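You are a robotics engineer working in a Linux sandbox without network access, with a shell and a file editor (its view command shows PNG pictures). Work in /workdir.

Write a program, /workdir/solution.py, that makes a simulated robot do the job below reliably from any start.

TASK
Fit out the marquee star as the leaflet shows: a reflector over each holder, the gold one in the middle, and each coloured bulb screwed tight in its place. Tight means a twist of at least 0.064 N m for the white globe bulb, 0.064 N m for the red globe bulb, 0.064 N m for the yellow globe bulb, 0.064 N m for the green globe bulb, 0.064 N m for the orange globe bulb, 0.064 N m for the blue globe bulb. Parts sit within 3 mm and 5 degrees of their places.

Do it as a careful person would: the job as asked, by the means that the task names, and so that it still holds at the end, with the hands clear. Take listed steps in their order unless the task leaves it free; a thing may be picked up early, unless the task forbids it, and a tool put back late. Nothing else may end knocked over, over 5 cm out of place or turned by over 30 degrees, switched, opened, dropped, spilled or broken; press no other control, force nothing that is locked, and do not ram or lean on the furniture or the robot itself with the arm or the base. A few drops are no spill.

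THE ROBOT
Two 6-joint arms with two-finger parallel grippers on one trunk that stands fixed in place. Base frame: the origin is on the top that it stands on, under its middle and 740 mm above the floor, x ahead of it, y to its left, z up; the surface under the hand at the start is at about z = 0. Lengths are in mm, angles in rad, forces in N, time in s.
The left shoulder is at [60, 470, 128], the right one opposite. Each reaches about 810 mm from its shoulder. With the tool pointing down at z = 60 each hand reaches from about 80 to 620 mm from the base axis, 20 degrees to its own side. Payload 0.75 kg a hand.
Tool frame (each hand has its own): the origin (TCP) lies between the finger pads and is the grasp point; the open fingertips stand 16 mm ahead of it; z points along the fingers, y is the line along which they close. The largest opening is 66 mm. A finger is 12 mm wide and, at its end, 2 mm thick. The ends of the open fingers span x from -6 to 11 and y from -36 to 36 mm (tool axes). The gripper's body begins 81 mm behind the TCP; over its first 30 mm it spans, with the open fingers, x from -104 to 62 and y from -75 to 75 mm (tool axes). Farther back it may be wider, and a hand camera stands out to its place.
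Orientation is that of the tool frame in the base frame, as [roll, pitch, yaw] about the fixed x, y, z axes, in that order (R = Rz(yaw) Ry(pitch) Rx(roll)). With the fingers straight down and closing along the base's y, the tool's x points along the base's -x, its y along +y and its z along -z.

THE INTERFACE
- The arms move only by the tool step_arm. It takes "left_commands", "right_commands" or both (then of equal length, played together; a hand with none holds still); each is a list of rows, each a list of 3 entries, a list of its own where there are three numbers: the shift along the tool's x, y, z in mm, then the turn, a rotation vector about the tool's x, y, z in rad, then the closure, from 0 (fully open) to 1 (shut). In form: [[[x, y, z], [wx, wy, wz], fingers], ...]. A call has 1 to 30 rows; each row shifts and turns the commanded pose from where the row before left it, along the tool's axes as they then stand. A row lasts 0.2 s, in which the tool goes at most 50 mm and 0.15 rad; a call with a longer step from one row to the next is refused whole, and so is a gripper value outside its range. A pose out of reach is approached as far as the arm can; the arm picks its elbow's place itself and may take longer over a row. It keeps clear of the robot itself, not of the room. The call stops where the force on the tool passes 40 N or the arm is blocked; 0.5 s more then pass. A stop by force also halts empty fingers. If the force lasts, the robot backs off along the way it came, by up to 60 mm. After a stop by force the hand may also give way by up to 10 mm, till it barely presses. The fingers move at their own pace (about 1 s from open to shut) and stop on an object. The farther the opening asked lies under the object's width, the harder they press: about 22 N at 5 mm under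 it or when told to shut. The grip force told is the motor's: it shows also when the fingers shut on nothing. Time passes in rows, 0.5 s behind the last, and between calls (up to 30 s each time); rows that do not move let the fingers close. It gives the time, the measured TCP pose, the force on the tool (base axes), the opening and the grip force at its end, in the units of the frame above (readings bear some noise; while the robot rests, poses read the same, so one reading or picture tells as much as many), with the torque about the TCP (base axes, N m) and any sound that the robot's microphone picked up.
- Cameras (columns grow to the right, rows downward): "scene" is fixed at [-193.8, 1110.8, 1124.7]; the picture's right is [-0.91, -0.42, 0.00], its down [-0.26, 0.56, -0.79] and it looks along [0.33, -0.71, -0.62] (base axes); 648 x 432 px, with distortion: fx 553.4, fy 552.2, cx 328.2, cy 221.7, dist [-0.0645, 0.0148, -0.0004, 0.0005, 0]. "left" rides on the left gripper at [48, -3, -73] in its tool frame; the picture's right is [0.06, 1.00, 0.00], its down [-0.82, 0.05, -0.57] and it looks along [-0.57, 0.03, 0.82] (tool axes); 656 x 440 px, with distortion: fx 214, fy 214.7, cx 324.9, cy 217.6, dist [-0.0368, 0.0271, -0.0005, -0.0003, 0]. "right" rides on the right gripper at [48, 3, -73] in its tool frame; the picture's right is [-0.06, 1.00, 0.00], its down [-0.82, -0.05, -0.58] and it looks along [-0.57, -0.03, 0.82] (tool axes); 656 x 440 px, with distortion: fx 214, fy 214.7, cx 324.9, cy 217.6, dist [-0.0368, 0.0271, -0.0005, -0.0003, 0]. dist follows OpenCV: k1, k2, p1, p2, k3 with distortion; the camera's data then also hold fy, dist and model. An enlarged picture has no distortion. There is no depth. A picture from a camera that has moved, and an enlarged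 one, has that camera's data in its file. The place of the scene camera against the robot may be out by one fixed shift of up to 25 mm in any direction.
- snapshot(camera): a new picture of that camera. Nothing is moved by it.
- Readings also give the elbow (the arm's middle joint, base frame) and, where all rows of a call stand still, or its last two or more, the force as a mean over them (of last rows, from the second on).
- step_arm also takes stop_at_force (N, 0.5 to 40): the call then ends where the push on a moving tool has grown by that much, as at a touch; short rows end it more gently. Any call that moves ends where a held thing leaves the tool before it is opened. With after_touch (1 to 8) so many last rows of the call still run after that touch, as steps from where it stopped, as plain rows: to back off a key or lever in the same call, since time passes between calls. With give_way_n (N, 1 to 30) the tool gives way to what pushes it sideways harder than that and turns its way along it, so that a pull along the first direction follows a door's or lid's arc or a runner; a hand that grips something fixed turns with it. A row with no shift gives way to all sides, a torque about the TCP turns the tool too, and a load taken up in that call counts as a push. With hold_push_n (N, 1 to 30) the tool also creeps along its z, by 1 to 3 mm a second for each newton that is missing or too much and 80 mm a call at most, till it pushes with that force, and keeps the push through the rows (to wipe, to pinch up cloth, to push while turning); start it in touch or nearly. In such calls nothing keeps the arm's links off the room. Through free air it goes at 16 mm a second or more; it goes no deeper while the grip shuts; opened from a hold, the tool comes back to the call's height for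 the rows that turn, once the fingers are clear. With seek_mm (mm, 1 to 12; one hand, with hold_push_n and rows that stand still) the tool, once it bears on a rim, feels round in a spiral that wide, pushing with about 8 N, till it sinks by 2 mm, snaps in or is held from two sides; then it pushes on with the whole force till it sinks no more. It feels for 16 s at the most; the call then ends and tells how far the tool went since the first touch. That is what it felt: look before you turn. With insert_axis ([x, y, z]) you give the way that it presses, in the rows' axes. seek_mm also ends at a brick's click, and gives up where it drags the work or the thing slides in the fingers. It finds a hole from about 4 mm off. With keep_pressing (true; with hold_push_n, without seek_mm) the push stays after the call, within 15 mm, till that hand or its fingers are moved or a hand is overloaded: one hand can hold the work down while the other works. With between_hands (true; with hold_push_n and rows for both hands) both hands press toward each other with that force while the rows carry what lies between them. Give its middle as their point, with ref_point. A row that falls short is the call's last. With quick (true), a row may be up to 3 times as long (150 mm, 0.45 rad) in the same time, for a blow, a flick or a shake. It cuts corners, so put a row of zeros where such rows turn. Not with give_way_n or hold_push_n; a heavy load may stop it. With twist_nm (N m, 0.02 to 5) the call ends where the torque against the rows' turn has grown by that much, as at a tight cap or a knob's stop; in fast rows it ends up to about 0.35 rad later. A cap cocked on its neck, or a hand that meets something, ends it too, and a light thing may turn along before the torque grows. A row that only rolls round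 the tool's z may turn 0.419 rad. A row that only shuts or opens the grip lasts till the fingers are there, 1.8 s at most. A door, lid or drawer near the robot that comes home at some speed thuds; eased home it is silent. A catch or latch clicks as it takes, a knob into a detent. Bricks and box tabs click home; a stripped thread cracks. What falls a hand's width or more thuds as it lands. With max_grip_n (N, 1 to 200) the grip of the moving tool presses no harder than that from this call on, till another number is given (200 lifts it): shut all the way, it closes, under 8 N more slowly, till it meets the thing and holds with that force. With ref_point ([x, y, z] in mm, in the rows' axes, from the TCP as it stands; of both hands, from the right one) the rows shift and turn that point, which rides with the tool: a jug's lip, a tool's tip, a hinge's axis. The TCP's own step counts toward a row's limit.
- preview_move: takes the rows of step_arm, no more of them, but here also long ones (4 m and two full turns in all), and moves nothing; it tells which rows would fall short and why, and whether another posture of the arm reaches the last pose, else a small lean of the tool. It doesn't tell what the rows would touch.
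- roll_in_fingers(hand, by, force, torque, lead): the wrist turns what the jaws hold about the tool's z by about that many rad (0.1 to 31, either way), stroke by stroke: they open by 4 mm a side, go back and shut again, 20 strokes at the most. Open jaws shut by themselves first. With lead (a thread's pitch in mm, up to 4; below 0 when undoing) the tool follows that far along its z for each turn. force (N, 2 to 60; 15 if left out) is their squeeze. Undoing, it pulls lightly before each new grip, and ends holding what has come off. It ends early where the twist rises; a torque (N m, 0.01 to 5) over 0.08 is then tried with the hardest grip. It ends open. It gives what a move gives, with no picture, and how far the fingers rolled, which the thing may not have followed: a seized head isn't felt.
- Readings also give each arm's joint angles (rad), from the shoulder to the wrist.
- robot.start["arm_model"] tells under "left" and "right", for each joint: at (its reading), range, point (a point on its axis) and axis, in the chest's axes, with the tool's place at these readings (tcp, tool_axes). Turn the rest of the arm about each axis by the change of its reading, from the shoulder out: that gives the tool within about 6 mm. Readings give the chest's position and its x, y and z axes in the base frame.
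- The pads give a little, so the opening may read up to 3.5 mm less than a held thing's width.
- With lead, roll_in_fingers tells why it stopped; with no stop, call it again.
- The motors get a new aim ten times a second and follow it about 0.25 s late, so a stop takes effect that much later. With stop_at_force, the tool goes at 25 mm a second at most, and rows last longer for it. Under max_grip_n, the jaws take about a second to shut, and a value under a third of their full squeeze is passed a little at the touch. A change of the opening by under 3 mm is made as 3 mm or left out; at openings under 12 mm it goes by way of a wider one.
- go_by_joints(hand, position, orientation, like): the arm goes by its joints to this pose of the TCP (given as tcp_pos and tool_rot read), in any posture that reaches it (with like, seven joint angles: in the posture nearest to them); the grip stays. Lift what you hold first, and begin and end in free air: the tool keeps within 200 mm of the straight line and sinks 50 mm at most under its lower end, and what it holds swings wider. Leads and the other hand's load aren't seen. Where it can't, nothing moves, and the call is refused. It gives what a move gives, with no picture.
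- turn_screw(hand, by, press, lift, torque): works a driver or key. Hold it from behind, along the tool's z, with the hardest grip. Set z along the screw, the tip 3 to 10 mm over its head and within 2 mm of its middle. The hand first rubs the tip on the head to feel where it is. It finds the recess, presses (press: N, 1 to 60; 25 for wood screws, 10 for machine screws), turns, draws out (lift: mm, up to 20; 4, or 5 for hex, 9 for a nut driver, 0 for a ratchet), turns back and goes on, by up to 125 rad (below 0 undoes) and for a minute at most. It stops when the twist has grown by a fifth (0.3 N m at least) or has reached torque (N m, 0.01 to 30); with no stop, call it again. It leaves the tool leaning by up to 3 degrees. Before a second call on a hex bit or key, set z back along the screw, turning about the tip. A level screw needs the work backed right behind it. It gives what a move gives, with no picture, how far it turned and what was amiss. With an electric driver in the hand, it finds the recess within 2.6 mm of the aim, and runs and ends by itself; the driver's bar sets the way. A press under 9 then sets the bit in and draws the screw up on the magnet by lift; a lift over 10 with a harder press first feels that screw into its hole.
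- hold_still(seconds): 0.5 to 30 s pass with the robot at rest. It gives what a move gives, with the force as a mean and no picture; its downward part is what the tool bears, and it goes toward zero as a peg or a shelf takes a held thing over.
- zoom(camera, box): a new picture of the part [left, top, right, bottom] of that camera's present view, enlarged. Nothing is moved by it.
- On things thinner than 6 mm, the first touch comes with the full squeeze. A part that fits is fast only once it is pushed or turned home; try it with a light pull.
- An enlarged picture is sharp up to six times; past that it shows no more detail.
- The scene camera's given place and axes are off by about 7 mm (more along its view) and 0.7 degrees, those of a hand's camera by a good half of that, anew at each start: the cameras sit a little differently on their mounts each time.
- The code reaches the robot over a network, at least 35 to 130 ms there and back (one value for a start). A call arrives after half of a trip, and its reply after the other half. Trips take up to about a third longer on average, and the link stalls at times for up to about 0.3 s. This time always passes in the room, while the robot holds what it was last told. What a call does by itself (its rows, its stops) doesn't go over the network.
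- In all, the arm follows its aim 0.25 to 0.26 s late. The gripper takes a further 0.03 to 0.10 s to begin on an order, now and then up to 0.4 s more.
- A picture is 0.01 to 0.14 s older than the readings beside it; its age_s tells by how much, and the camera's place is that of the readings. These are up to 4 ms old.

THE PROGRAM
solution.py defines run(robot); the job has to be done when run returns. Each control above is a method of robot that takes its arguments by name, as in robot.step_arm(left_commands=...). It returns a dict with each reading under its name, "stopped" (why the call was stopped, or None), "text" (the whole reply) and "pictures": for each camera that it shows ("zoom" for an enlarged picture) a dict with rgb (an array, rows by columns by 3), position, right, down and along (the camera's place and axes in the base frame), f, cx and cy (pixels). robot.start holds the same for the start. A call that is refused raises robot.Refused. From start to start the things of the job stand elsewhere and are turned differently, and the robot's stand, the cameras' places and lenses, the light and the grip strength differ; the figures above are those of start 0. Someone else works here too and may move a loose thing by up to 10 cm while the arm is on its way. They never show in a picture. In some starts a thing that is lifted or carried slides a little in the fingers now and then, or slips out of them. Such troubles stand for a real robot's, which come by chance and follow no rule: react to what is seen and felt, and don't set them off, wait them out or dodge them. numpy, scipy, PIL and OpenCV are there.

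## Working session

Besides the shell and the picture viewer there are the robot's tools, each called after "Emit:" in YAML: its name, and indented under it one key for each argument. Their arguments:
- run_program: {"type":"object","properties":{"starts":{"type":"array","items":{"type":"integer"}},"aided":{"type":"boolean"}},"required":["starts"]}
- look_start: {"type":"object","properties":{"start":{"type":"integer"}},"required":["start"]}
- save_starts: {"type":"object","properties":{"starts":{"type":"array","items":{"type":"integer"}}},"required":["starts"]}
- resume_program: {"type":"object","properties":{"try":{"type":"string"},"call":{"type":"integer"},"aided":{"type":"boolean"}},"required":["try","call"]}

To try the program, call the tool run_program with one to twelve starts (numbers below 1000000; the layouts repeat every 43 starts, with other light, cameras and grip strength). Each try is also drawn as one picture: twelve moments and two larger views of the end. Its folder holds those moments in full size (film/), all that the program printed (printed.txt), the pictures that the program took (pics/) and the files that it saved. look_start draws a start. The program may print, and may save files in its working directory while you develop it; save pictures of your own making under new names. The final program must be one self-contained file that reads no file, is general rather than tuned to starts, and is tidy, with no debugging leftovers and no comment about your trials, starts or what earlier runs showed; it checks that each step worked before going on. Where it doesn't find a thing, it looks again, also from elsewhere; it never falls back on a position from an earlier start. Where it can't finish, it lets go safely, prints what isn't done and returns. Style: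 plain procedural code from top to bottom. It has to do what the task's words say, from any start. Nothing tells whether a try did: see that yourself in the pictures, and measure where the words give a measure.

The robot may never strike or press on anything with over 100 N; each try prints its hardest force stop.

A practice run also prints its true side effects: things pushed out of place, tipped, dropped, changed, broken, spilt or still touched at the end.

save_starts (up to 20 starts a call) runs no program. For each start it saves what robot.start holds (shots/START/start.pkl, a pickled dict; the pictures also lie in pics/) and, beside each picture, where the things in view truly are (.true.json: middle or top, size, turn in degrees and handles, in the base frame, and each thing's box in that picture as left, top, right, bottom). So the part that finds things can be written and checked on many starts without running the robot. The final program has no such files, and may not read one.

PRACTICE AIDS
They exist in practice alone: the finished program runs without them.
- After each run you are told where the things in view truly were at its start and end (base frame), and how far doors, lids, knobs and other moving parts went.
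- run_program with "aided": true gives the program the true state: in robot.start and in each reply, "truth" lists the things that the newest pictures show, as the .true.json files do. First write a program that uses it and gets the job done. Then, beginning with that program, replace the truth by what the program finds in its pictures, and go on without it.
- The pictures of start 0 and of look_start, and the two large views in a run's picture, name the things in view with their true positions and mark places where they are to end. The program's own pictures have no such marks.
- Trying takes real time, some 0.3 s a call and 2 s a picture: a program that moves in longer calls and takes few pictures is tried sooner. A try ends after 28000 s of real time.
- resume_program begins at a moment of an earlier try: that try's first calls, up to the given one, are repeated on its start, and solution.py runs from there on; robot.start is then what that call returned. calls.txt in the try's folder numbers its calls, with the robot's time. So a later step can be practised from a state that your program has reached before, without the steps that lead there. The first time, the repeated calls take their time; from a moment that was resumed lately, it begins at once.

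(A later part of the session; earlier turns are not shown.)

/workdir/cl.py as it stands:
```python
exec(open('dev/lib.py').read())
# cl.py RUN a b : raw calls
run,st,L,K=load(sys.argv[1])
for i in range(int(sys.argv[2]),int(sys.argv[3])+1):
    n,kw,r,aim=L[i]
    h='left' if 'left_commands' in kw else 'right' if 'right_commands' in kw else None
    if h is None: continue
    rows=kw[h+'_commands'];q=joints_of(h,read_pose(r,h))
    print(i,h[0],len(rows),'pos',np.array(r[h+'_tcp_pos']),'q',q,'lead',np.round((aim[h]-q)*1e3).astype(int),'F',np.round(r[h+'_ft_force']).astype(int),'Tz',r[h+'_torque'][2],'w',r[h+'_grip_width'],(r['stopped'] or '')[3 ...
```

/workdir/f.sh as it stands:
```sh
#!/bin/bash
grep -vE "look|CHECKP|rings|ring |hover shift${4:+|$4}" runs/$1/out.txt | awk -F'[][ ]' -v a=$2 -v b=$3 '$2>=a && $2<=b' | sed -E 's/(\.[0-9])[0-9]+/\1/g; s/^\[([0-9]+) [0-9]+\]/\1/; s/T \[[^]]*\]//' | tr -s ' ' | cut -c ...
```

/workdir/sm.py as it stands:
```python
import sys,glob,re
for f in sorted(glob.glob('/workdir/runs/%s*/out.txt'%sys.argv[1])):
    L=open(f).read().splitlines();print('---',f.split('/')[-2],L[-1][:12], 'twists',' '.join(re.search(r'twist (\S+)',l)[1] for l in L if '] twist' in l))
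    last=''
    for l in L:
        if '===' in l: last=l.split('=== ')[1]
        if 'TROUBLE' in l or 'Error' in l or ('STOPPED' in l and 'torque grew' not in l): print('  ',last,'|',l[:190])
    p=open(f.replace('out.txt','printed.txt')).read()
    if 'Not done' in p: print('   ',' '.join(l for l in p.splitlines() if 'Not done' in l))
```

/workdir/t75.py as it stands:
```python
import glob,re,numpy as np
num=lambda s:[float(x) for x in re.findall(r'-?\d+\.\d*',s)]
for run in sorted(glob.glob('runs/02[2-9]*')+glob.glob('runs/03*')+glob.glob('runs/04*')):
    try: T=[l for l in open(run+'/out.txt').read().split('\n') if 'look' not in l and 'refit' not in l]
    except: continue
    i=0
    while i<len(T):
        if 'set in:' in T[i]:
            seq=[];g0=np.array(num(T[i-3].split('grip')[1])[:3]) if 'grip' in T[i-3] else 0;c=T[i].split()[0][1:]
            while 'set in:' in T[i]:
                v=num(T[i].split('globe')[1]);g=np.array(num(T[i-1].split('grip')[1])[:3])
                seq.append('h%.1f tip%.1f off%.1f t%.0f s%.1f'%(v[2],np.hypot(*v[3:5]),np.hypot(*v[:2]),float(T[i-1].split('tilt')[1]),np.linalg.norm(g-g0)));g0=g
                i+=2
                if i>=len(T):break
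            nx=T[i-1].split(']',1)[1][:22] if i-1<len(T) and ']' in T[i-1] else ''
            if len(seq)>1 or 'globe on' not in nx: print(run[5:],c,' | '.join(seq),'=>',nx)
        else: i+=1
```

Emit:
run_program:
  starts: [4,19,22,24,25,26,27,28,29]

```text
start 4: the program ran to its end; ended at 1149 s after 1074 calls; force stops 0; side effects: none; picture: runs/031_start4/film.png
truly, at the start (base frame, mm): gold reflector middle [374.0, 273.0, 20.0], turned -90.0 degrees; silver reflector middle [469.0, 273.0, 20.0], turned -90.0 degrees; silver reflector middle [211.0, 329.0, 15.0], turned 72.0 degrees; silver reflector middle [374.0, 168.0, 20.0], turned -90.0 degrees; silver reflector middle [469.0, 168.0, 20.0], turned -90.0 degrees; silver reflector middle [279.0, 273.0, 20.0], turned -90.0 degrees; white globe bulb middle [315.0, -489.0, 16.0], turned -70.0 degrees; red globe bulb middle [359.0, -218.0, 28.0], turned 139.0 degrees; yellow globe bulb middle [521.0, -388.0, 30.0], turned 136.0 degrees; green globe bulb middle [511.0, -262.0, 33.0], turned -34.0 degrees; orange globe bulb middle [279.0, -262.0, 42.0], turned -90.0 degrees; blue globe bulb middle [271.0, -535.0, 17.0], turned 109.0 degrees; marquee star middle [376.0, -47.0, 32.0], turned -90.0 degrees; black project board middle [374.0, -47.0, 13.0], turned -90.0 degrees; marquee star leaflet middle [647.0, -35.0, 133.0], turned -90.0 degrees; blue t-shirt middle [353.0, 485.0, 46.0], its own corners (two of the hem, then the upper outer ends) [[310.0, 386.0, 2.0], [328.0, 418.0, 1.0], [392.0, 388.0, 30.0], [378.0, 389.0, 4.0]], the middle of its top edge [374.0, 543.0, 79.0], 12% lying open
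truly, at the end (base frame, mm): gold reflector middle [351.0, -47.0, 45.0], turned -43.0 degrees; silver reflector middle [286.0, 2.0, 45.0], turned -129.0 degrees; silver reflector middle [377.0, 32.0, 45.0], turned -33.0 degrees; silver reflector middle [376.0, -125.0, 45.0], turned 18.0 degrees; silver reflector middle [285.0, -94.0, 45.0], turned -61.0 degrees; silver reflector middle [433.0, -48.0, 45.0], turned -15.0 degrees; white globe bulb middle [351.0, -47.0, 68.0], turned -84.0 degrees; red globe bulb middle [433.0, -47.0, 68.0], turned 123.0 degrees; yellow globe bulb middle [377.0, 31.0, 68.0], turned -120.0 degrees; green globe bulb middle [285.0, 2.0, 68.0], turned -163.0 degrees; orange globe bulb middle [284.0, -94.0, 68.0], turned -65.0 degrees; blue globe bulb middle [376.0, -125.0, 68.0], turned -84.0 degrees; blue t-shirt middle [353.0, 485.0, 46.0], its own corners (two of the hem, then the upper outer ends) [[310.0, 386.0, 2.0], [328.0, 418.0, 1.0], [392.0, 388.0, 30.0], [378.0, 389.0, 4.0]], the middle of its top edge [374.0, 543.0, 79.0], 12% lying open; black project board middle [374.0, -47.0, 13.0], turned -90.0 degrees; marquee star middle [375.0, -47.0, 32.0], turned -91.0 degrees

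start 19: the program ran to its end; ended at 1116 s after 1001 calls; force stops 0; side effects: none; picture: runs/031_start19/film.png
truly, at the start (base frame, mm): gold reflector middle [374.0, 273.0, 20.0], turned -90.0 degrees; silver reflector middle [469.0, 273.0, 20.0], turned -90.0 degrees; silver reflector middle [279.0, 168.0, 20.0], turned -90.0 degrees; silver reflector middle [374.0, 168.0, 20.0], turned -90.0 degrees; silver reflector middle [469.0, 168.0, 20.0], turned -90.0 degrees; silver reflector middle [279.0, 273.0, 20.0], turned -90.0 degrees; white globe bulb middle [445.0, -446.0, 20.0], turned -67.0 degrees; red globe bulb middle [406.0, -231.0, 32.0], turned 100.0 degrees; yellow globe bulb middle [469.0, -367.0, 42.0], turned -90.0 degrees; green globe bulb middle [469.0, -262.0, 42.0], turned -90.0 degrees; orange globe bulb middle [279.0, -262.0, 42.0], turned -90.0 degrees; blue globe bulb middle [266.0, -437.0, 20.0], turned 155.0 degrees; marquee star middle [376.0, -47.0, 32.0], turned -90.0 degrees; black project board middle [374.0, -47.0, 13.0], turned -90.0 degrees; marquee star leaflet middle [644.0, -47.0, 133.0], turned -90.0 degrees; blue t-shirt middle [353.0, 484.0, 46.0], its own corners (two of the hem, then the upper outer ends) [[311.0, 386.0, 2.0], [329.0, 418.0, 1.0], [392.0, 387.0, 30.0], [379.0, 388.0, 4.0]], the middle of its top edge [374.0, 543.0, 79.0], 12% lying open
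truly, at the end (base frame, mm): gold reflector middle [352.0, -46.0, 45.0], turned -42.0 degrees; silver reflector middle [434.0, -47.0, 45.0], turned -35.0 degrees; silver reflector middle [378.0, 32.0, 45.0], turned -79.0 degrees; silver reflector middle [377.0, -124.0, 45.0], turned 5.0 degrees; silver reflector middle [286.0, -95.0, 45.0], turned -104.0 degrees; silver reflector middle [286.0, 2.0, 45.0], turned 174.0 degrees; white globe bulb middle [352.0, -46.0, 68.0], turned -99.0 degrees; red globe bulb middle [434.0, -46.0, 68.0], turned -78.0 degrees; yellow globe bulb middle [378.0, 32.0, 68.0], turned -90.0 degrees; green globe bulb middle [286.0, 2.0, 68.0], turned -67.0 degrees; orange globe bulb middle [286.0, -94.0, 68.0], turned -65.0 degrees; blue globe bulb middle [378.0, -124.0, 68.0], turned -110.0 degrees; blue t-shirt middle [353.0, 484.0, 46.0], its own corners (two of the hem, then the upper outer ends) [[311.0, 386.0, 2.0], [329.0, 418.0, 1.0], [392.0, 387.0, 30.0], [379.0, 388.0, 4.0]], the middle of its top edge [374.0, 543.0, 79.0], 12% lying open; black project board middle [374.0, -47.0, 13.0], turned -90.0 degrees; marquee star middle [377.0, -46.0, 32.0], turned -90.0 degrees

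start 22: the program ran to its end; ended at 1114 s after 984 calls; force stops 0; side effects: none; picture: runs/031_start22/film.png
truly, at the start (base frame, mm): gold reflector middle [374.0, 273.0, 20.0], turned -90.0 degrees; silver reflector middle [469.0, 273.0, 20.0], turned -90.0 degrees; silver reflector middle [279.0, 168.0, 20.0], turned -90.0 degrees; silver reflector middle [374.0, 168.0, 20.0], turned -90.0 degrees; silver reflector middle [472.0, 139.0, 20.0], turned 9.0 degrees; silver reflector middle [279.0, 273.0, 20.0], turned -90.0 degrees; white globe bulb middle [374.0, -367.0, 42.0], turned -90.0 degrees; red globe bulb middle [335.0, -226.0, 31.0], turned 126.0 degrees; yellow globe bulb middle [521.0, -352.0, 31.0], turned -157.0 degrees; green globe bulb middle [468.0, -225.0, 30.0], turned 90.0 degrees; orange globe bulb middle [279.0, -262.0, 42.0], turned -90.0 degrees; blue globe bulb middle [256.0, -447.0, 20.0], turned 11.0 degrees; marquee star middle [376.0, -47.0, 32.0], turned -90.0 degrees; black project board middle [374.0, -47.0, 13.0], turned -90.0 degrees; marquee star leaflet middle [644.0, -47.0, 133.0], turned -90.0 degrees; blue t-shirt middle [353.0, 484.0, 46.0], its own corners (two of the hem, then the upper outer ends) [[311.0, 386.0, 2.0], [329.0, 418.0, 1.0], [392.0, 387.0, 30.0], [379.0, 388.0, 4.0]], the middle of its top edge [374.0, 543.0, 79.0], 12% lying open
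truly, at the end (base frame, mm): gold reflector middle [352.0, -48.0, 45.0], turned -42.0 degrees; silver reflector middle [434.0, -47.0, 45.0], turned -43.0 degrees; silver reflector middle [378.0, -125.0, 45.0], turned 18.0 degrees; silver reflector middle [286.0, 0.0, 45.0], turned -56.0 degrees; silver reflector middle [377.0, 31.0, 45.0], turned -124.0 degrees; silver reflector middle [286.0, -96.0, 45.0], turned -6.0 degrees; white globe bulb middle [352.0, -47.0, 68.0], turned -30.0 degrees; red globe bulb middle [434.0, -47.0, 68.0], turned -167.0 degrees; yellow globe bulb middle [377.0, 31.0, 68.0], turned -128.0 degrees; green globe bulb middle [285.0, 0.0, 68.0], turned -146.0 degrees; orange globe bulb middle [286.0, -96.0, 68.0], turned -68.0 degrees; blue globe bulb middle [378.0, -125.0, 68.0], turned -64.0 degrees; blue t-shirt middle [353.0, 484.0, 46.0], its own corners (two of the hem, then the upper outer ends) [[311.0, 386.0, 2.0], [329.0, 418.0, 1.0], [392.0, 387.0, 30.0], [379.0, 388.0, 4.0]], the middle of its top edge [374.0, 543.0, 79.0], 12% lying open; black project board middle [374.0, -47.0, 13.0], turned -90.0 degrees; marquee star middle [376.0, -47.0, 32.0], turned -90.0 degrees

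start 24: the program ran to its end; ended at 1039 s after 989 calls; force stops 0; side effects: none; picture: runs/031_start24/film.png
truly, at the start (base frame, mm): gold reflector middle [374.0, 273.0, 20.0], turned -90.0 degrees; silver reflector middle [469.0, 273.0, 20.0], turned -90.0 degrees; silver reflector middle [279.0, 168.0, 20.0], turned -90.0 degrees; silver reflector middle [374.0, 168.0, 20.0], turned -90.0 degrees; silver reflector middle [469.0, 168.0, 20.0], turned -90.0 degrees; silver reflector middle [544.0, 286.0, 15.0], turned -95.0 degrees; white globe bulb middle [385.0, -436.0, 20.0], turned 13.0 degrees; red globe bulb middle [374.0, -262.0, 42.0], turned -90.0 degrees; yellow globe bulb middle [494.0, -403.0, 31.0], turned -141.0 degrees; green globe bulb middle [469.0, -262.0, 42.0], turned -90.0 degrees; orange globe bulb middle [295.0, -227.0, 31.0], turned 131.0 degrees; blue globe bulb middle [248.0, -449.0, 20.0], turned 80.0 degrees; marquee star middle [376.0, -47.0, 32.0], turned -90.0 degrees; black project board middle [374.0, -47.0, 13.0], turned -90.0 degrees; marquee star leaflet middle [644.0, -47.0, 133.0], turned -90.0 degrees
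truly, at the end (base frame, mm): gold reflector middle [351.0, -47.0, 45.0], turned -43.0 degrees; silver reflector middle [433.0, -47.0, 45.0], turned -41.0 degrees; silver reflector middle [376.0, 31.0, 45.0], turned -55.0 degrees; silver reflector middle [285.0, 1.0, 45.0], turned -42.0 degrees; silver reflector middle [285.0, -96.0, 45.0], turned -116.0 degrees; silver reflector middle [377.0, -125.0, 45.0], turned -168.0 degrees; white globe bulb middle [351.0, -47.0, 68.0], turned -125.0 degrees; red globe bulb middle [433.0, -47.0, 68.0], turned -54.0 degrees; yellow globe bulb middle [377.0, 31.0, 68.0], turned -45.0 degrees; green globe bulb middle [285.0, 1.0, 68.0], turned -37.0 degrees; orange globe bulb middle [285.0, -95.0, 68.0], turned -155.0 degrees; blue globe bulb middle [377.0, -125.0, 68.0], turned -28.0 degrees; blue t-shirt middle [353.0, 484.0, 46.0], its own corners (two of the hem, then the upper outer ends) [[311.0, 386.0, 2.0], [329.0, 418.0, 1.0], [392.0, 387.0, 30.0], [379.0, 388.0, 4.0]], the middle of its top edge [374.0, 543.0, 79.0], 12% lying open; black project board middle [374.0, -47.0, 13.0], turned -90.0 degrees; marquee star middle [376.0, -47.0, 32.0], turned -90.0 degrees

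start 25: the program ran to its end; ended at 1071 s after 1001 calls; force stops 0; side effects: none; picture: runs/031_start25/film.png
truly, at the start (base frame, mm): gold reflector middle [542.0, 248.0, 16.0], turned 102.0 degrees; silver reflector middle [469.0, 273.0, 20.0], turned -90.0 degrees; silver reflector middle [279.0, 168.0, 20.0], turned -90.0 degrees; silver reflector middle [374.0, 168.0, 20.0], turned -90.0 degrees; silver reflector middle [469.0, 168.0, 20.0], turned -90.0 degrees; silver reflector middle [279.0, 273.0, 20.0], turned -90.0 degrees; white globe bulb middle [374.0, -367.0, 42.0], turned -90.0 degrees; red globe bulb middle [351.0, -208.0, 31.0], turned 131.0 degrees; yellow globe bulb middle [490.0, -315.0, 31.0], turned -149.0 degrees; green globe bulb middle [490.0, -228.0, 27.0], turned 19.0 degrees; orange globe bulb middle [279.0, -262.0, 42.0], turned -90.0 degrees; blue globe bulb middle [444.0, -445.0, 20.0], turned -35.0 degrees; marquee star middle [376.0, -47.0, 32.0], turned -90.0 degrees; black project board middle [374.0, -47.0, 13.0], turned -90.0 degrees; marquee star leaflet middle [652.0, -25.0, 133.0], turned -90.0 degrees; blue t-shirt middle [353.0, 485.0, 46.0], its own corners (two of the hem, then the upper outer ends) [[310.0, 386.0, 2.0], [328.0, 418.0, 1.0], [392.0, 388.0, 30.0], [378.0, 389.0, 4.0]], the middle of its top edge [374.0, 543.0, 79.0], 12% lying open
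truly, at the end (base frame, mm): gold reflector middle [351.0, -46.0, 45.0], turned 11.0 degrees; silver reflector middle [433.0, -46.0, 45.0], turned 152.0 degrees; silver reflector middle [377.0, -124.0, 45.0], turned 7.0 degrees; silver reflector middle [284.0, 1.0, 45.0], turned -42.0 degrees; silver reflector middle [286.0, -95.0, 45.0], turned -102.0 degrees; silver reflector middle [376.0, 31.0, 45.0], turned -66.0 degrees; white globe bulb middle [351.0, -47.0, 68.0], turned -31.0 degrees; red globe bulb middle [433.0, -46.0, 68.0], turned 116.0 degrees; yellow globe bulb middle [376.0, 31.0, 68.0], turned -138.0 degrees; green globe bulb middle [284.0, 1.0, 68.0], turned -45.0 degrees; orange globe bulb middle [285.0, -96.0, 68.0], turned -65.0 degrees; blue globe bulb middle [377.0, -125.0, 68.0], turned -88.0 degrees; blue t-shirt middle [353.0, 485.0, 46.0], its own corners (two of the hem, then the upper outer ends) [[310.0, 386.0, 2.0], [328.0, 418.0, 1.0], [392.0, 388.0, 30.0], [378.0, 389.0, 4.0]], the middle of its top edge [374.0, 543.0, 79.0], 12% lying open; black project board middle [374.0, -46.0, 13.0], turned -90.0 degrees; marquee star middle [375.0, -47.0, 32.0], turned -89.0 degrees

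start 26: the program ran to its end; ended at 1176 s after 1024 calls; force stops 0; side effects: none; picture: runs/031_start26/film.png
truly, at the start (base frame, mm): gold reflector middle [374.0, 273.0, 20.0], turned -90.0 degrees; silver reflector middle [544.0, 260.0, 15.0], turned -103.0 degrees; silver reflector middle [280.0, 153.0, 20.0], turned -1.0 degrees; silver reflector middle [374.0, 168.0, 20.0], turned -90.0 degrees; silver reflector middle [469.0, 168.0, 20.0], turned -90.0 degrees; silver reflector middle [279.0, 273.0, 20.0], turned -90.0 degrees; white globe bulb middle [214.0, -444.0, 20.0], turned 118.0 degrees; red globe bulb middle [377.0, -218.0, 35.0], turned 60.0 degrees; yellow globe bulb middle [515.0, -340.0, 30.0], turned -156.0 degrees; green globe bulb middle [461.0, -208.0, 31.0], turned 122.0 degrees; orange globe bulb middle [279.0, -262.0, 42.0], turned -90.0 degrees; blue globe bulb middle [382.0, -605.0, 20.0], turned -90.0 degrees; marquee star middle [376.0, -47.0, 32.0], turned -90.0 degrees; black project board middle [374.0, -47.0, 13.0], turned -90.0 degrees; marquee star leaflet middle [649.0, -34.0, 133.0], turned -89.0 degrees; blue t-shirt middle [353.0, 484.0, 46.0], its own corners (two of the hem, then the upper outer ends) [[311.0, 386.0, 2.0], [329.0, 418.0, 1.0], [392.0, 387.0, 30.0], [379.0, 388.0, 4.0]], the middle of its top edge [374.0, 543.0, 79.0], 12% lying open
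truly, at the end (base frame, mm): gold reflector middle [352.0, -46.0, 45.0], turned -52.0 degrees; silver reflector middle [377.0, -124.0, 45.0], turned -177.0 degrees; silver reflector middle [286.0, -93.0, 45.0], turned 24.0 degrees; silver reflector middle [378.0, 32.0, 45.0], turned -68.0 degrees; silver reflector middle [286.0, 3.0, 45.0], turned -150.0 degrees; silver reflector middle [434.0, -47.0, 45.0], turned -43.0 degrees; white globe bulb middle [352.0, -46.0, 68.0], turned -141.0 degrees; red globe bulb middle [434.0, -46.0, 68.0], turned -62.0 degrees; yellow globe bulb middle [378.0, 32.0, 68.0], turned -176.0 degrees; green globe bulb middle [286.0, 3.0, 68.0], turned -24.0 degrees; orange globe bulb middle [286.0, -94.0, 68.0], turned -64.0 degrees; blue globe bulb middle [377.0, -124.0, 68.0], turned 45.0 degrees; blue t-shirt middle [353.0, 484.0, 46.0], its own corners (two of the hem, then the upper outer ends) [[311.0, 386.0, 2.0], [329.0, 418.0, 1.0], [392.0, 387.0, 30.0], [379.0, 388.0, 4.0]], the middle of its top edge [374.0, 543.0, 79.0], 12% lying open; black project board middle [374.0, -47.0, 13.0], turned -90.0 degrees; marquee star middle [376.0, -46.0, 32.0], turned -90.0 degrees

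start 27: the program ran to its end; ended at 1193 s after 1023 calls; force stops 0; side effects: none; picture: runs/031_start27/film.png
truly, at the start (base frame, mm): gold reflector middle [374.0, 273.0, 20.0], turned -90.0 degrees; silver reflector middle [469.0, 273.0, 20.0], turned -90.0 degrees; silver reflector middle [279.0, 168.0, 20.0], turned -90.0 degrees; silver reflector middle [374.0, 168.0, 20.0], turned -90.0 degrees; silver reflector middle [490.0, 147.0, 20.0], turned 122.0 degrees; silver reflector middle [279.0, 273.0, 20.0], turned -90.0 degrees; white globe bulb middle [239.0, -452.0, 20.0], turned -4.0 degrees; red globe bulb middle [358.0, -222.0, 30.0], turned 94.0 degrees; yellow globe bulb middle [519.0, -337.0, 31.0], turned -125.0 degrees; green globe bulb middle [473.0, -220.0, 35.0], turned 71.0 degrees; orange globe bulb middle [279.0, -262.0, 42.0], turned -90.0 degrees; blue globe bulb middle [431.0, -454.0, 20.0], turned 18.0 degrees; marquee star middle [376.0, -47.0, 32.0], turned -90.0 degrees; black project board middle [374.0, -47.0, 13.0], turned -90.0 degrees; marquee star leaflet middle [644.0, -47.0, 133.0], turned -90.0 degrees
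truly, at the end (base frame, mm): gold reflector middle [352.0, -48.0, 45.0], turned -44.0 degrees; silver reflector middle [378.0, -125.0, 45.0], turned 125.0 degrees; silver reflector middle [377.0, 30.0, 45.0], turned -54.0 degrees; silver reflector middle [286.0, 1.0, 45.0], turned -39.0 degrees; silver reflector middle [434.0, -47.0, 45.0], turned 122.0 degrees; silver reflector middle [286.0, -95.0, 45.0], turned -18.0 degrees; white globe bulb middle [352.0, -47.0, 68.0], turned -100.0 degrees; red globe bulb middle [434.0, -47.0, 68.0], turned -81.0 degrees; yellow globe bulb middle [378.0, 31.0, 68.0], turned -171.0 degrees; green globe bulb middle [286.0, 1.0, 68.0], turned -31.0 degrees; orange globe bulb middle [286.0, -96.0, 68.0], turned 133.0 degrees; blue globe bulb middle [378.0, -125.0, 68.0], turned -107.0 degrees; blue t-shirt middle [353.0, 484.0, 46.0], its own corners (two of the hem, then the upper outer ends) [[311.0, 386.0, 2.0], [329.0, 418.0, 1.0], [392.0, 387.0, 30.0], [379.0, 388.0, 4.0]], the middle of its top edge [374.0, 543.0, 79.0], 12% lying open; black project board middle [374.0, -47.0, 13.0], turned -90.0 degrees; marquee star middle [377.0, -47.0, 32.0], turned -90.0 degrees

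start 28: the program ran to its end; ended at 1069 s after 973 calls; force stops 0; side effects: none; picture: runs/031_start28/film.png
truly, at the start (base frame, mm): gold reflector middle [542.0, 281.0, 16.0], turned 163.0 degrees; silver reflector middle [469.0, 273.0, 20.0], turned -90.0 degrees; silver reflector middle [279.0, 168.0, 20.0], turned -90.0 degrees; silver reflector middle [374.0, 168.0, 20.0], turned -90.0 degrees; silver reflector middle [469.0, 168.0, 20.0], turned -90.0 degrees; silver reflector middle [279.0, 273.0, 20.0], turned -90.0 degrees; white globe bulb middle [374.0, -367.0, 42.0], turned -90.0 degrees; red globe bulb middle [374.0, -262.0, 42.0], turned -90.0 degrees; yellow globe bulb middle [514.0, -401.0, 31.0], turned 159.0 degrees; green globe bulb middle [469.0, -262.0, 42.0], turned -90.0 degrees; orange globe bulb middle [279.0, -262.0, 42.0], turned -90.0 degrees; blue globe bulb middle [357.0, -463.0, 20.0], turned 38.0 degrees; marquee star middle [376.0, -47.0, 32.0], turned -90.0 degrees; black project board middle [374.0, -47.0, 13.0], turned -90.0 degrees; marquee star leaflet middle [644.0, -47.0, 133.0], turned -90.0 degrees; blue t-shirt middle [353.0, 485.0, 46.0], its own corners (two of the hem, then the upper outer ends) [[310.0, 386.0, 2.0], [328.0, 418.0, 1.0], [392.0, 388.0, 30.0], [378.0, 389.0, 4.0]], the middle of its top edge [374.0, 543.0, 79.0], 12% lying open
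truly, at the end (base frame, mm): gold reflector middle [352.0, -45.0, 45.0], turned 119.0 degrees; silver reflector middle [376.0, -124.0, 45.0], turned 138.0 degrees; silver reflector middle [285.0, -93.0, 45.0], turned -66.0 degrees; silver reflector middle [286.0, 3.0, 45.0], turned -29.0 degrees; silver reflector middle [378.0, 32.0, 45.0], turned -78.0 degrees; silver reflector middle [434.0, -47.0, 45.0], turned -4.0 degrees; white globe bulb middle [352.0, -46.0, 68.0], turned -30.0 degrees; red globe bulb middle [434.0, -47.0, 68.0], turned -55.0 degrees; yellow globe bulb middle [378.0, 32.0, 68.0], turned -110.0 degrees; green globe bulb middle [286.0, 3.0, 68.0], turned -71.0 degrees; orange globe bulb middle [285.0, -93.0, 68.0], turned -66.0 degrees; blue globe bulb middle [376.0, -124.0, 68.0], turned 170.0 degrees; blue t-shirt middle [353.0, 485.0, 46.0], its own corners (two of the hem, then the upper outer ends) [[310.0, 386.0, 2.0], [328.0, 418.0, 1.0], [392.0, 388.0, 30.0], [378.0, 389.0, 4.0]], the middle of its top edge [374.0, 543.0, 79.0], 12% lying open; black project board middle [374.0, -47.0, 13.0], turned -90.0 degrees; marquee star middle [376.0, -46.0, 32.0], turned -91.0 degrees

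start 29: the program ran to its end; ended at 1100 s after 1057 calls; force stops 0; side effects: none; picture: runs/031_start29/film.png
truly, at the start (base frame, mm): gold reflector middle [533.0, 227.0, 20.0], turned 92.0 degrees; silver reflector middle [469.0, 273.0, 20.0], turned -90.0 degrees; silver reflector middle [279.0, 168.0, 20.0], turned -90.0 degrees; silver reflector middle [374.0, 168.0, 20.0], turned -90.0 degrees; silver reflector middle [469.0, 168.0, 20.0], turned -90.0 degrees; silver reflector middle [209.0, 332.0, 14.0], turned -171.0 degrees; white globe bulb middle [223.0, -434.0, 20.0], turned 86.0 degrees; red globe bulb middle [374.0, -262.0, 42.0], turned -90.0 degrees; yellow globe bulb middle [469.0, -367.0, 42.0], turned -90.0 degrees; green globe bulb middle [469.0, -262.0, 42.0], turned -90.0 degrees; orange globe bulb middle [561.0, -418.0, 17.0], turned 62.0 degrees; blue globe bulb middle [279.0, -367.0, 42.0], turned -90.0 degrees; marquee star middle [376.0, -47.0, 32.0], turned -90.0 degrees; black project board middle [374.0, -47.0, 13.0], turned -90.0 degrees; marquee star leaflet middle [651.0, -56.0, 133.0], turned -91.0 degrees; blue t-shirt middle [353.0, 484.0, 46.0], its own corners (two of the hem, then the upper outer ends) [[311.0, 386.0, 2.0], [329.0, 418.0, 1.0], [392.0, 387.0, 30.0], [379.0, 388.0, 4.0]], the middle of its top edge [374.0, 543.0, 79.0], 12% lying open
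truly, at the end (base frame, mm): gold reflector middle [353.0, -47.0, 45.0], turned 57.0 degrees; silver reflector middle [378.0, -124.0, 45.0], turned 135.0 degrees; silver reflector middle [287.0, -95.0, 45.0], turned -65.0 degrees; silver reflector middle [285.0, 1.0, 45.0], turned -67.0 degrees; silver reflector middle [434.0, -46.0, 45.0], turned 139.0 degrees; silver reflector middle [377.0, 32.0, 45.0], turned 78.0 degrees; white globe bulb middle [352.0, -46.0, 68.0], turned -118.0 degrees; red globe bulb middle [434.0, -46.0, 68.0], turned -42.0 degrees; yellow globe bulb middle [377.0, 32.0, 68.0], turned -8.0 degrees; green globe bulb middle [285.0, 1.0, 68.0], turned -92.0 degrees; orange globe bulb middle [286.0, -95.0, 68.0], turned 78.0 degrees; blue globe bulb middle [378.0, -124.0, 68.0], turned -51.0 degrees; blue t-shirt middle [353.0, 484.0, 46.0], its own corners (two of the hem, then the upper outer ends) [[311.0, 386.0, 2.0], [329.0, 418.0, 1.0], [392.0, 387.0, 30.0], [379.0, 388.0, 4.0]], the middle of its top edge [374.0, 543.0, 79.0], 12% lying open; black project board middle [374.0, -47.0, 13.0], turned -90.0 degrees; marquee star middle [376.0, -46.0, 32.0], turned -90.0 degrees
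```

```bash
cd /workdir; python3 sm.py 031 | cut -c1-220; python3 t74.py | tail -8; python3 t75.py | grep 031
```

```text
--- 031_start19 [1000 1114]  twists 0.50 0.49 0.20 0.32 0.34 0.45 0.23
   fit_bulb 0 | [257 269] TROUBLE fit_bulb the part has slid to the fingertips
--- 031_start22 [983 1112] = twists 0.24 0.19 0.29 0.33 0.31 0.22
--- 031_start24 [988 1036] = twists 0.21 0.33 0.35 0.21 0.29 0.24
--- 031_start25 [1000 1068]  twists 0.29 0.35 0.20 0.24 0.29 0.21
--- 031_start26 [1023 1174]  twists 0.27 0.32 0.17 0.19 0.28 0.19
--- 031_start27 [1022 1191]  twists 0.29 0.36 0.23 0.31 0.28 0.21
   fit_bulb 4 | [390 422] TROUBLE fit_bulb the bulb has turned in the fingers
--- 031_start28 [972 1066] = twists 0.30 0.26 0.17 0.24 0.33 0.36
--- 031_start29 [1056 1097]  twists 0.35 0.18 0.41 0.22 0.18 0.17
   fit_reflector 2 | [212 203] STOPPED step_arm stopped in row 3 (left hand): the held thing left the tool; the commanded pose is now the measured one
   fit_reflector 2 | [212 206] TROUBLE fit_reflector stopped in row 3 (left hand): the held thing left the tool; the commanded pose is now the measured one
--- 031_start4 [1073 1146]  twists 0.23 0.23 0.26 0.30 0.27 0.30
   fit_reflector 1 | [122 131] STOPPED step_arm stopped in row 9 (left hand): the held thing left the tool; the commanded pose is now the measured one
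   fit_reflector 1 | [122 135] TROUBLE fit_reflector stopped in row 9 (left hand): the held thing left the tool; the commanded pose is now the measured one
   fit_bulb 5 | [958 1015] STOPPED step_arm stopped in row 12 (right hand): the arm was blocked (hand on something outside); the commanded pose is now the measured one
   fit_bulb 5 | [958 1019] TROUBLE fit_bulb stopped in row 12 (right hand): the arm was blocked (hand on something outside); the commanded pose is now the measured one
h 31.8 tip 2.2 tilt 3.3 off 0.2 from 5.3 n2 slid 1.3 after 34.1 031_start26 287
h 31.7 tip 1.3 tilt 2.3 off 0.4 from 4.7 n1 slid 1.8 after 32.3 028_start12 748
h 31.6 tip 2.4 tilt 2.0 off 1.3 from 8.8 n1 slid 3.2 after 33.1 031_start27 678
[[31.9  0.1  0.5  0.2  1.8  1.   0.2 32.2]
 [32.3  0.4  0.8  0.4  3.4  1.   0.3 32.9]
 [32.5  0.6  1.3  0.6  4.8  1.   0.6 33.4]
 [32.8  1.   2.2  0.8  6.9  1.   1.1 33.9]
 [33.3  1.8  3.3  1.2  9.7  2.   2.  34.6]]
031_start22 351 h32.0 tip1.3 off4.4 t6 s1.4 | h32.3 tip0.4 off0.6 t1 s6.8 =>  globe on [ 0.01  0.27
031_start24 404 h33.8 tip0.6 off0.7 t1 s0.2 | h32.7 tip0.5 off0.8 t1 s0.1 =>  globe on [ 0.65  0.11
031_start25 257 h33.0 tip0.5 off0.8 t0 s0.7 | h32.9 tip0.4 off0.6 t1 s0.2 =>  globe on [ 0.55  0.27
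031_start25 765 h33.0 tip0.7 off0.5 t1 s0.6 | h33.0 tip0.9 off0.4 t2 s0.1 =>  globe on [ 0.34  0.17
031_start26 284 h34.1 tip0.9 off1.3 t1 s0.1 | h31.8 tip2.2 off0.2 t3 s1.4 =>  globe on [ 0.37  0.28
031_start26 532 h34.3 tip1.3 off1.4 t4 s1.6 | h33.3 tip1.2 off1.2 t3 s0.3 =>  globe on [ 0.13  0.5 
031_start26 663 h33.1 tip0.6 off1.4 t3 s0.4 | h33.0 tip0.5 off1.4 t2 s0.2 =>  globe on [ 0.05  0.07
031_start27 384 h34.7 tip2.1 off2.3 t1 s0.1 | h33.7 tip8.2 off11.4 t28 s11.6 =>  grip [-11.62   0.01  
031_start28 778 h33.4 tip0.3 off0.7 t1 s0.1 | h32.5 tip0.6 off1.0 t1 s0.9 =>  globe on [ 0.09  0.1 
031_start29 837 h34.4 tip2.4 off1.0 t5 s0.6 | h33.3 tip1.2 off1.1 t4 s0.1 =>  globe on [-0.18  0.39
```

View /workdir/runs/031_start26/film.png

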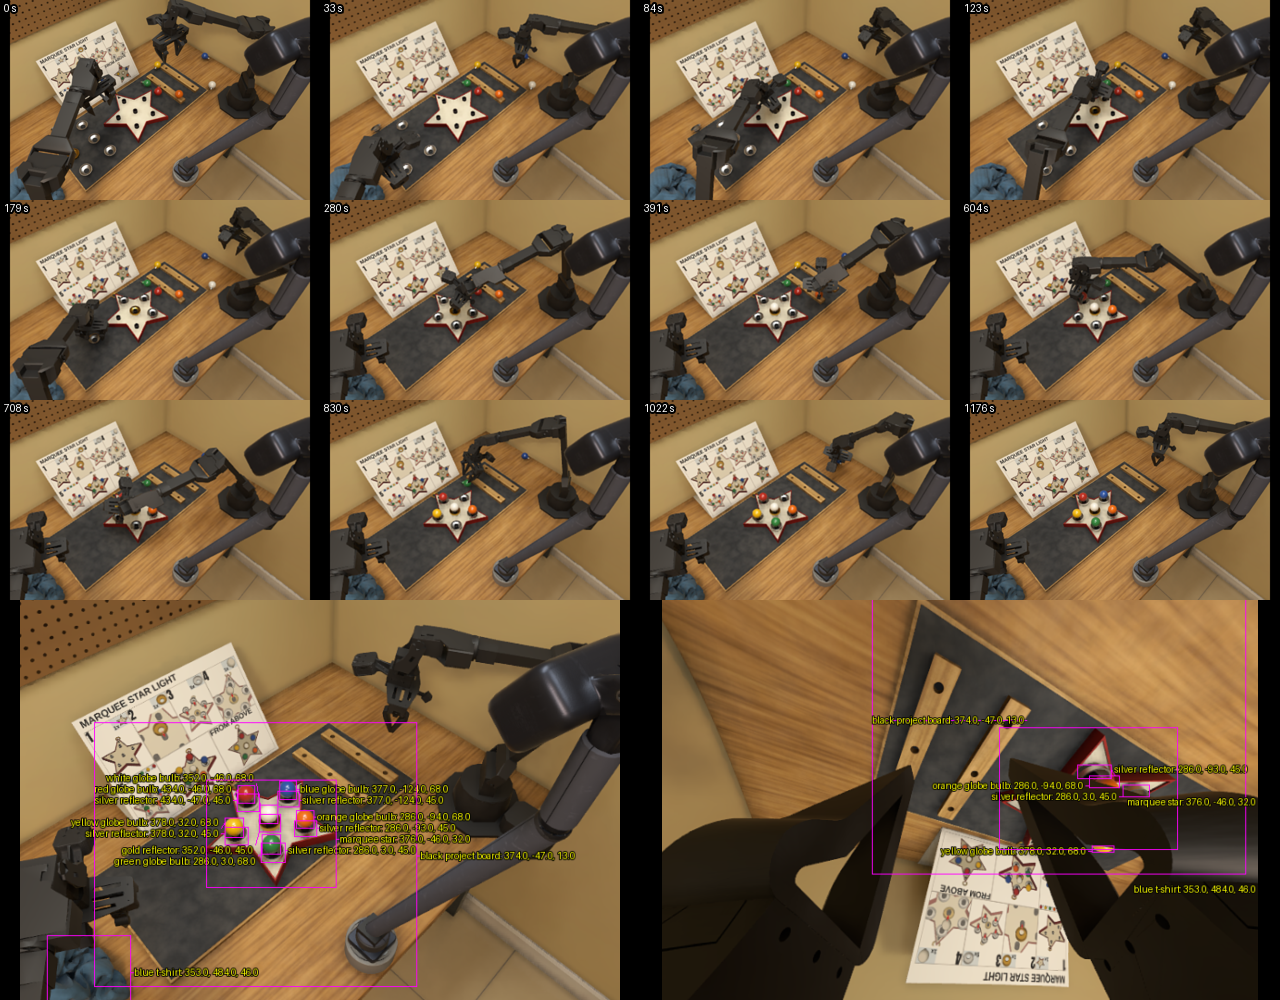

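```bash
cd /workdir; ./f.sh 031_start4 925 975 "refit"; python3 cl.py 031_start4 948 962 | cut -c1-220; echo; grep -B12 -A14 -m2 "twist 0.\(50\|49\)" runs/031_start19/out.txt | grep -v "look" | cut -c1-170 | head -50
```

```text
932 twist 0.2 at -0.6 [ 0.0 0.0 -0.0 0.0 0.0 0.0 0.0 0.0 0.0 0.1 0.1 0.2]
932 stroke tcp [287.6 5.9 79.8] miss F [-3.7 6.1 0. ] w 38.0 12.3 
935 globe on [-0.4 0.2 25.7]
936 === fit_bulb 5
940 seated 5 [-0.3 -0.8 1.7 ] 0.2
943 globe on [-101.4 -416. -30.6]
946 lies [ 276.9 -536.6 20.7] tilt 64 way -104 score 58
946 planned right [-36.8 33.2 -28.6] lean 4 58.0
953 at part tcp [ 277.3 -536.3 19.5] miss [ 0.3 -0.9 2.7] F [-0.9 0.1 2.3] w 58.0 0.0 
957 grip [ 2.1 -0.2 1.8] [-37.3 32.2 -29.0] tilt 63.4
957 turning cost 1.0 0
958 STOPPED step_arm stopped in row 12 (right hand): the arm was blocked (hand on something outside); the comm
958 TROUBLE fit_bulb stopped in row 12 (right hand): the arm was blocked (hand on something outside); the comm
960 turning cost 1.0 0
965 put down tcp [ 268.6 -525.7 19.1 ] miss [2.4 2. 0.7 ] F [-2. -1. 9.7] w 37.1 7.7 
967 === fit_bulb 5
970 seated 5 [ 0.0 -0.9 1.0] 0.1
973 globe on [-110.1 -405.0 -31.7 ]
950 r 4 pos [ 266.2 -540.2   24.7] q [-0.36  0.02  2.32  0.05  0.82  2.03] lead [ -10 -122  -82   -7  202   22] F [0 0 3] Tz 0.02 w 58.0 
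951 r 1 pos [ 266.  -539.7   23.6] q [-0.36  0.03  2.32  0.05  0.82  2.03] lead [  4 -13   0  -1  12   4] F [-3  1  2] Tz 0.01 w 58.0 
952 r 1 pos [ 267.8 -539.3   23. ] q [-0.36  0.03  2.32  0.05  0.81  2.03] lead [ -2 -16   1   6  14  -1] F [-1  0  2] Tz -0.01 w 58.0 
953 r 1 pos [ 268.1 -538.3   22.7] q [-0.36  0.03  2.32  0.06  0.81  2.02] lead [ -1 -16  -1  -3  10   9] F [-2  1  1] Tz -0.02 w 36.8 
954 r 3 pos [ 266.6 -539.3   45.6] q [-0.36 -0.04  2.29  0.05  0.91  2.03] lead [  4  53  33   3 -96   6] F [ 1  1 -4] Tz -0.06 w 36.8 
957 r 25 pos [ 276.8 -532.5  130.2] q [-0.32 -0.39  2.26  0.05  0.99  1.53] lead [-39 313  11  -4 -52 511] F [1 1 0] Tz -0.21 w 36.8 : the arm was blocked (hand on something
958 r 1 pos [ 276.6 -532.1  130.2] q [-0.32 -0.39  2.26  0.06  0.99  1.52] lead [ 0 -3 -7 -3 -2  8] F [1 2 0] Tz -0.26 w 36.8 
959 r 2 pos [ 276.3 -531.5  147.8] q [-0.32 -0.41  2.21  0.06  1.06  1.52] lead [  4  13  45  -8 -78  17] F [ 2  2 -4] Tz -0.13 w 36.8 
961 r 25 pos [ 265.6 -528.2   49.3] q [-0.15  0.04  2.22 -0.16  1.06 -0.53] lead [-176 -450  -11  217    5 2049] F [0 0 1] Tz -0.02 w 36.8 

[312 332] stroke tcp [355.86 -44.2   85.1 ] miss  F [-1.1  0.4  5.3] T [-0.02  0.14  0.03] w 37.8 12.4 
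[316 337] globe on [ 0.7   0.4  30.65]
[317 338] settled tcp [356.42 -44.38  81.79] miss [-0.91 -0.25  0.56] F [0.1 0.5 0.3] T [-0.01 -0.04 -0.02] w 51.8 0.1 
[320 344] stroke tcp [356.21 -44.09  81.51] miss  F [1.2 1.  5.1] T [0.01 0.25 0.05] w 38.1 12.1 
[324 349] globe on [ 0.71  0.39 28.29]
[325 350] settled tcp [355.57 -44.45  80.89] miss [ 0.07 -0.04 -0.89] F [6.1 8.8 0.2] T [-0.08  0.08 -0.03] w 52.1 0.1 
[328 356] stroke tcp [355.6  -44.71  80.34] miss  F [-2.2 -3.   3.4] T [ 0.05 -0.23  0.02] w 37.8 12.1 
[332 360] globe on [ 0.62  0.3  26.24]
[336 364] settled tcp [354.85 -45.13  75.5 ] miss [0.84 0.59 2.45] F [-1.8 -1.8  0.4] T [ 0.12 -0.11  0.  ] w 51.8 0.1 
[371 398] twist 0.50 at -0.72 [0.05 0.02 0.06 0.04 0.05 0.03 0.11 0.14 0.14 0.13 0.16 0.5 ]
[371 398] stroke tcp [355.07 -42.77  75.19] miss  F [1.7 2.5 1.1] T [ 0.19 -0.17  0.49] w 36.4 15.6 
[374 400] globe on [-0.   -0.34 25.59]
[375 402] CHECKPOINT 375 after call 375
[375 402] === fit_bulb 2
[379 407] refit 378 [119 136] 2
[379 407] seated 2 [0.35 0.62 1.09] 0.1
[383 414] globe on [  93.99 -396.21   -0.54]
[383 414] planned right [-32.04   0.   -47.5 ] lean 34 58.0
[387 419] refit 386 score 7 turned 0.8
[387 419] hover shift [ 1.27  0.45 -1.22] turn 0.0
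--
[421 458] stroke tcp [378.94  32.1   83.99] miss  F [ 0.4 -0.3  0.1] T [ 0.02 -0.06  0.03] w 37.8 11.7 
[425 463] globe on [ 0.36 -0.54 30.47]
[427 465] settled tcp [378.79  32.84  79.97] miss [0.56 0.69 2.19] F [-2.1  3.1 -0.4] T [-0.09  0.01  0.02] w 51.8 0.2 
[430 471] stroke tcp [378.62  32.71  80.  ] miss  F [ 3.2 -5.   5.1] T [ 0.33 -0.08 -0.02] w 37.5 15.0 
[434 476] globe on [ 0.32 -0.56 28.09]
[435 477] settled tcp [378.44  34.2   80.18] miss [ 0.6  -0.52 -0.4 ] F [ 7.2 -9.7  0.7] T [0.12 0.06 0.02] w 51.5 0.0 
[438 483] stroke tcp [377.22  33.48  80.54] miss  F [ 0.1 -1.9  3.6] T [-0.06  0.1   0.02] w 37.8 11.9 
[442 488] globe on [ 0.27 -0.55 25.87]
[444 490] settled tcp [378.97  34.16  75.71] miss [-0.28 -0.3   1.86] F [-2.2  1.3  0.8] T [ 0.13  0.09 -0.06] w 51.8 0.0 
[481 526] twist 0.49 at -0.68 [0.04 0.01 0.05 0.08 0.1  0.12 0.14 0.13 0.12 0.15 0.15 0.49]
[481 526] stroke tcp [379.51  33.23  74.74] miss  F [ 3.5 -4.5  6.1] T [0.19 0.08 0.48] w 36.1 14.5 
[484 526] globe on [-0.17  0.07 25.9 ]
[485 529] CHECKPOINT 485 after call 485
[485 529] === fit_bulb 3
[488 531] refit 487 [115 130] 2
[488 531] seated 3 [ 0.12 -0.04  2.1 ] 0.1
[492 538] globe on [ 184.91 -260.93   -0.63]
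[492 538] planned right [-32.04   0.   -47.5 ] lean 34 58.0
[496 544] refit 495 score 4 turned 1.1
[496 544] hover shift [ 1.03 -0.3  -1.03] turn 0.0
```

```bash
cd /workdir; ./f.sh 031_start27 366 392 "refit"; echo; ./f.sh 031_start22 342 362 "refit"; python3 cl.py 031_start22 348 358 | cut -c1-200
```

```text
367 grip [-0.0 0.0 2.9] [-31.7 0.1 -47.7] tilt 0.8
370 grip [0.1 0.0 2.7] [-31.0 0.3 -48.1] tilt 0.8
370 line up [ -0.4 -0.2 -20.7] aside 2.3
373 grip [ 0.0 -0.0 2.7] [-30.3 -0.0 -48.6 ] tilt 1.2
373 line up [ 1.2 0.8 -6.8] aside 2.5
377 grip [ 0.1 -0.0 2.7] [-31.1 -0.0 -48.0] tilt 0.5
377 line up [-1.2 -0.0 -3.5] aside 0.9
381 grip [ 0.0 -0.0 2.7] [-30.1 -1.0 -48.7] tilt 1.6
381 line up [ 0.3 -0.4 -3.2] aside 0.7
384 grip [ 0. -0.0 2.7] [-31.1 0.0 -48.0] tilt 0.6
384 set in: globe [-0.4 2.2 34.6] tip [-0.7 1.9 -1.1]
387 grip [-11.5 0.0 3.2] [-47.7 -11.5 -29.4] tilt 28.3
387 set in: globe [-8.7 7.3 33.7] tip [-1.6 -8.0 2.2]
390 grip [-11.6 0.0 3.2] [-46.7 -11.9 -30.8] tilt 26.6
390 TROUBLE fit_bulb the bulb has turned in the fingers
392 turning cost 0.9 0

342 grip [-0.3 -0.1 2.8] [-32.1 -0.1 -47.4] tilt 0.6
345 grip [-0.3 -0.2 3. ] [-31.6 -0.3 -47.7] tilt 0.7
345 line up [ 1.7 0.9 -17.9] aside 4.2
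348 grip [-0.4 -0.2 3.0] [-32.2 -0.3 -47.3] tilt 0.4
348 line up [-0.9 -1.8 -9.9] aside 0.6
351 grip [-1.7 -0.4 2.9] [-36.3 -3.4 -44.1] tilt 5.7
351 set in: globe [ 3.9 -1.9 31.9] tip [ 1.2 0.3 -3.6]
361 grip [-4.6 -0.1 -3.2] [-28.6 -2.2 -49.5] tilt 1.4
361 set in: globe [-0.6 -0.0 32.2] tip [ 0.2 -0.3 -3.5]
348 r 1 pos [284.1 -90.7  85.9] q [ 1.29  0.61  1.41 -0.61  1.3   1.93] lead [  1 -32  -5  -3  -2   0] F [-1 -2  4] Tz -0.05 w 38.4 
351 r 1 pos [284.4 -90.5  85.6] q [ 1.29  0.61  1.41 -0.61  1.3   1.93] lead [ 2  4 -6 -4  1  1] F [2 0 8] Tz 0.0 w 38.4 
352 r 1 pos [280.8 -90.3  81.6] q [ 1.29  0.61  1.4  -0.58  1.3   1.93] lead [ 3 -1 -4 -8  1  2] F [1 0 5] Tz -0.07 w 37.0 
353 r 1 pos [280.9 -90.1  81.6] q [ 1.29  0.61  1.4  -0.58  1.3   1.93] lead [ 4 -1 -3 12  2  4] F [ 2 -4  6] Tz 0.0 w 36.6 
354 r 1 pos [280.6 -90.2  80.8] q [ 1.29  0.61  1.4  -0.58  1.29  1.93] lead [ 5  0 -4 11  1  2] F [ 1 -1  8] Tz -0.07 w 36.3 
355 r 1 pos [280.5 -90.2  80.5] q [ 1.29  0.61  1.41 -0.58  1.29  1.93] lead [ 6  0 -6 14  0  3] F [ 1 -1  8] Tz -0.07 w 36.3 
356 r 1 pos [280.5 -90.1  80.4] q [ 1.29  0.61  1.41 -0.58  1.29  1.93] lead [ 6  0 -5 17 -3  1] F [ 2 -3  9] Tz -0.04 w 36.3 
357 r 1 pos [280.4 -89.9  79.4] q [ 1.28  0.61  1.4  -0.57  1.29  1.93] lead [ 9 -1 -4 10 -3  3] F [ 3 -2  8] Tz -0.08 w 36.1 
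358 r 1 pos [280.3 -89.9  79.3] q [ 1.28  0.61  1.4  -0.57  1.29  1.93] lead [ 9 -1 -4 12 -5  3] F [ 1 -2  5] Tz 0.0 w 36.1 
```

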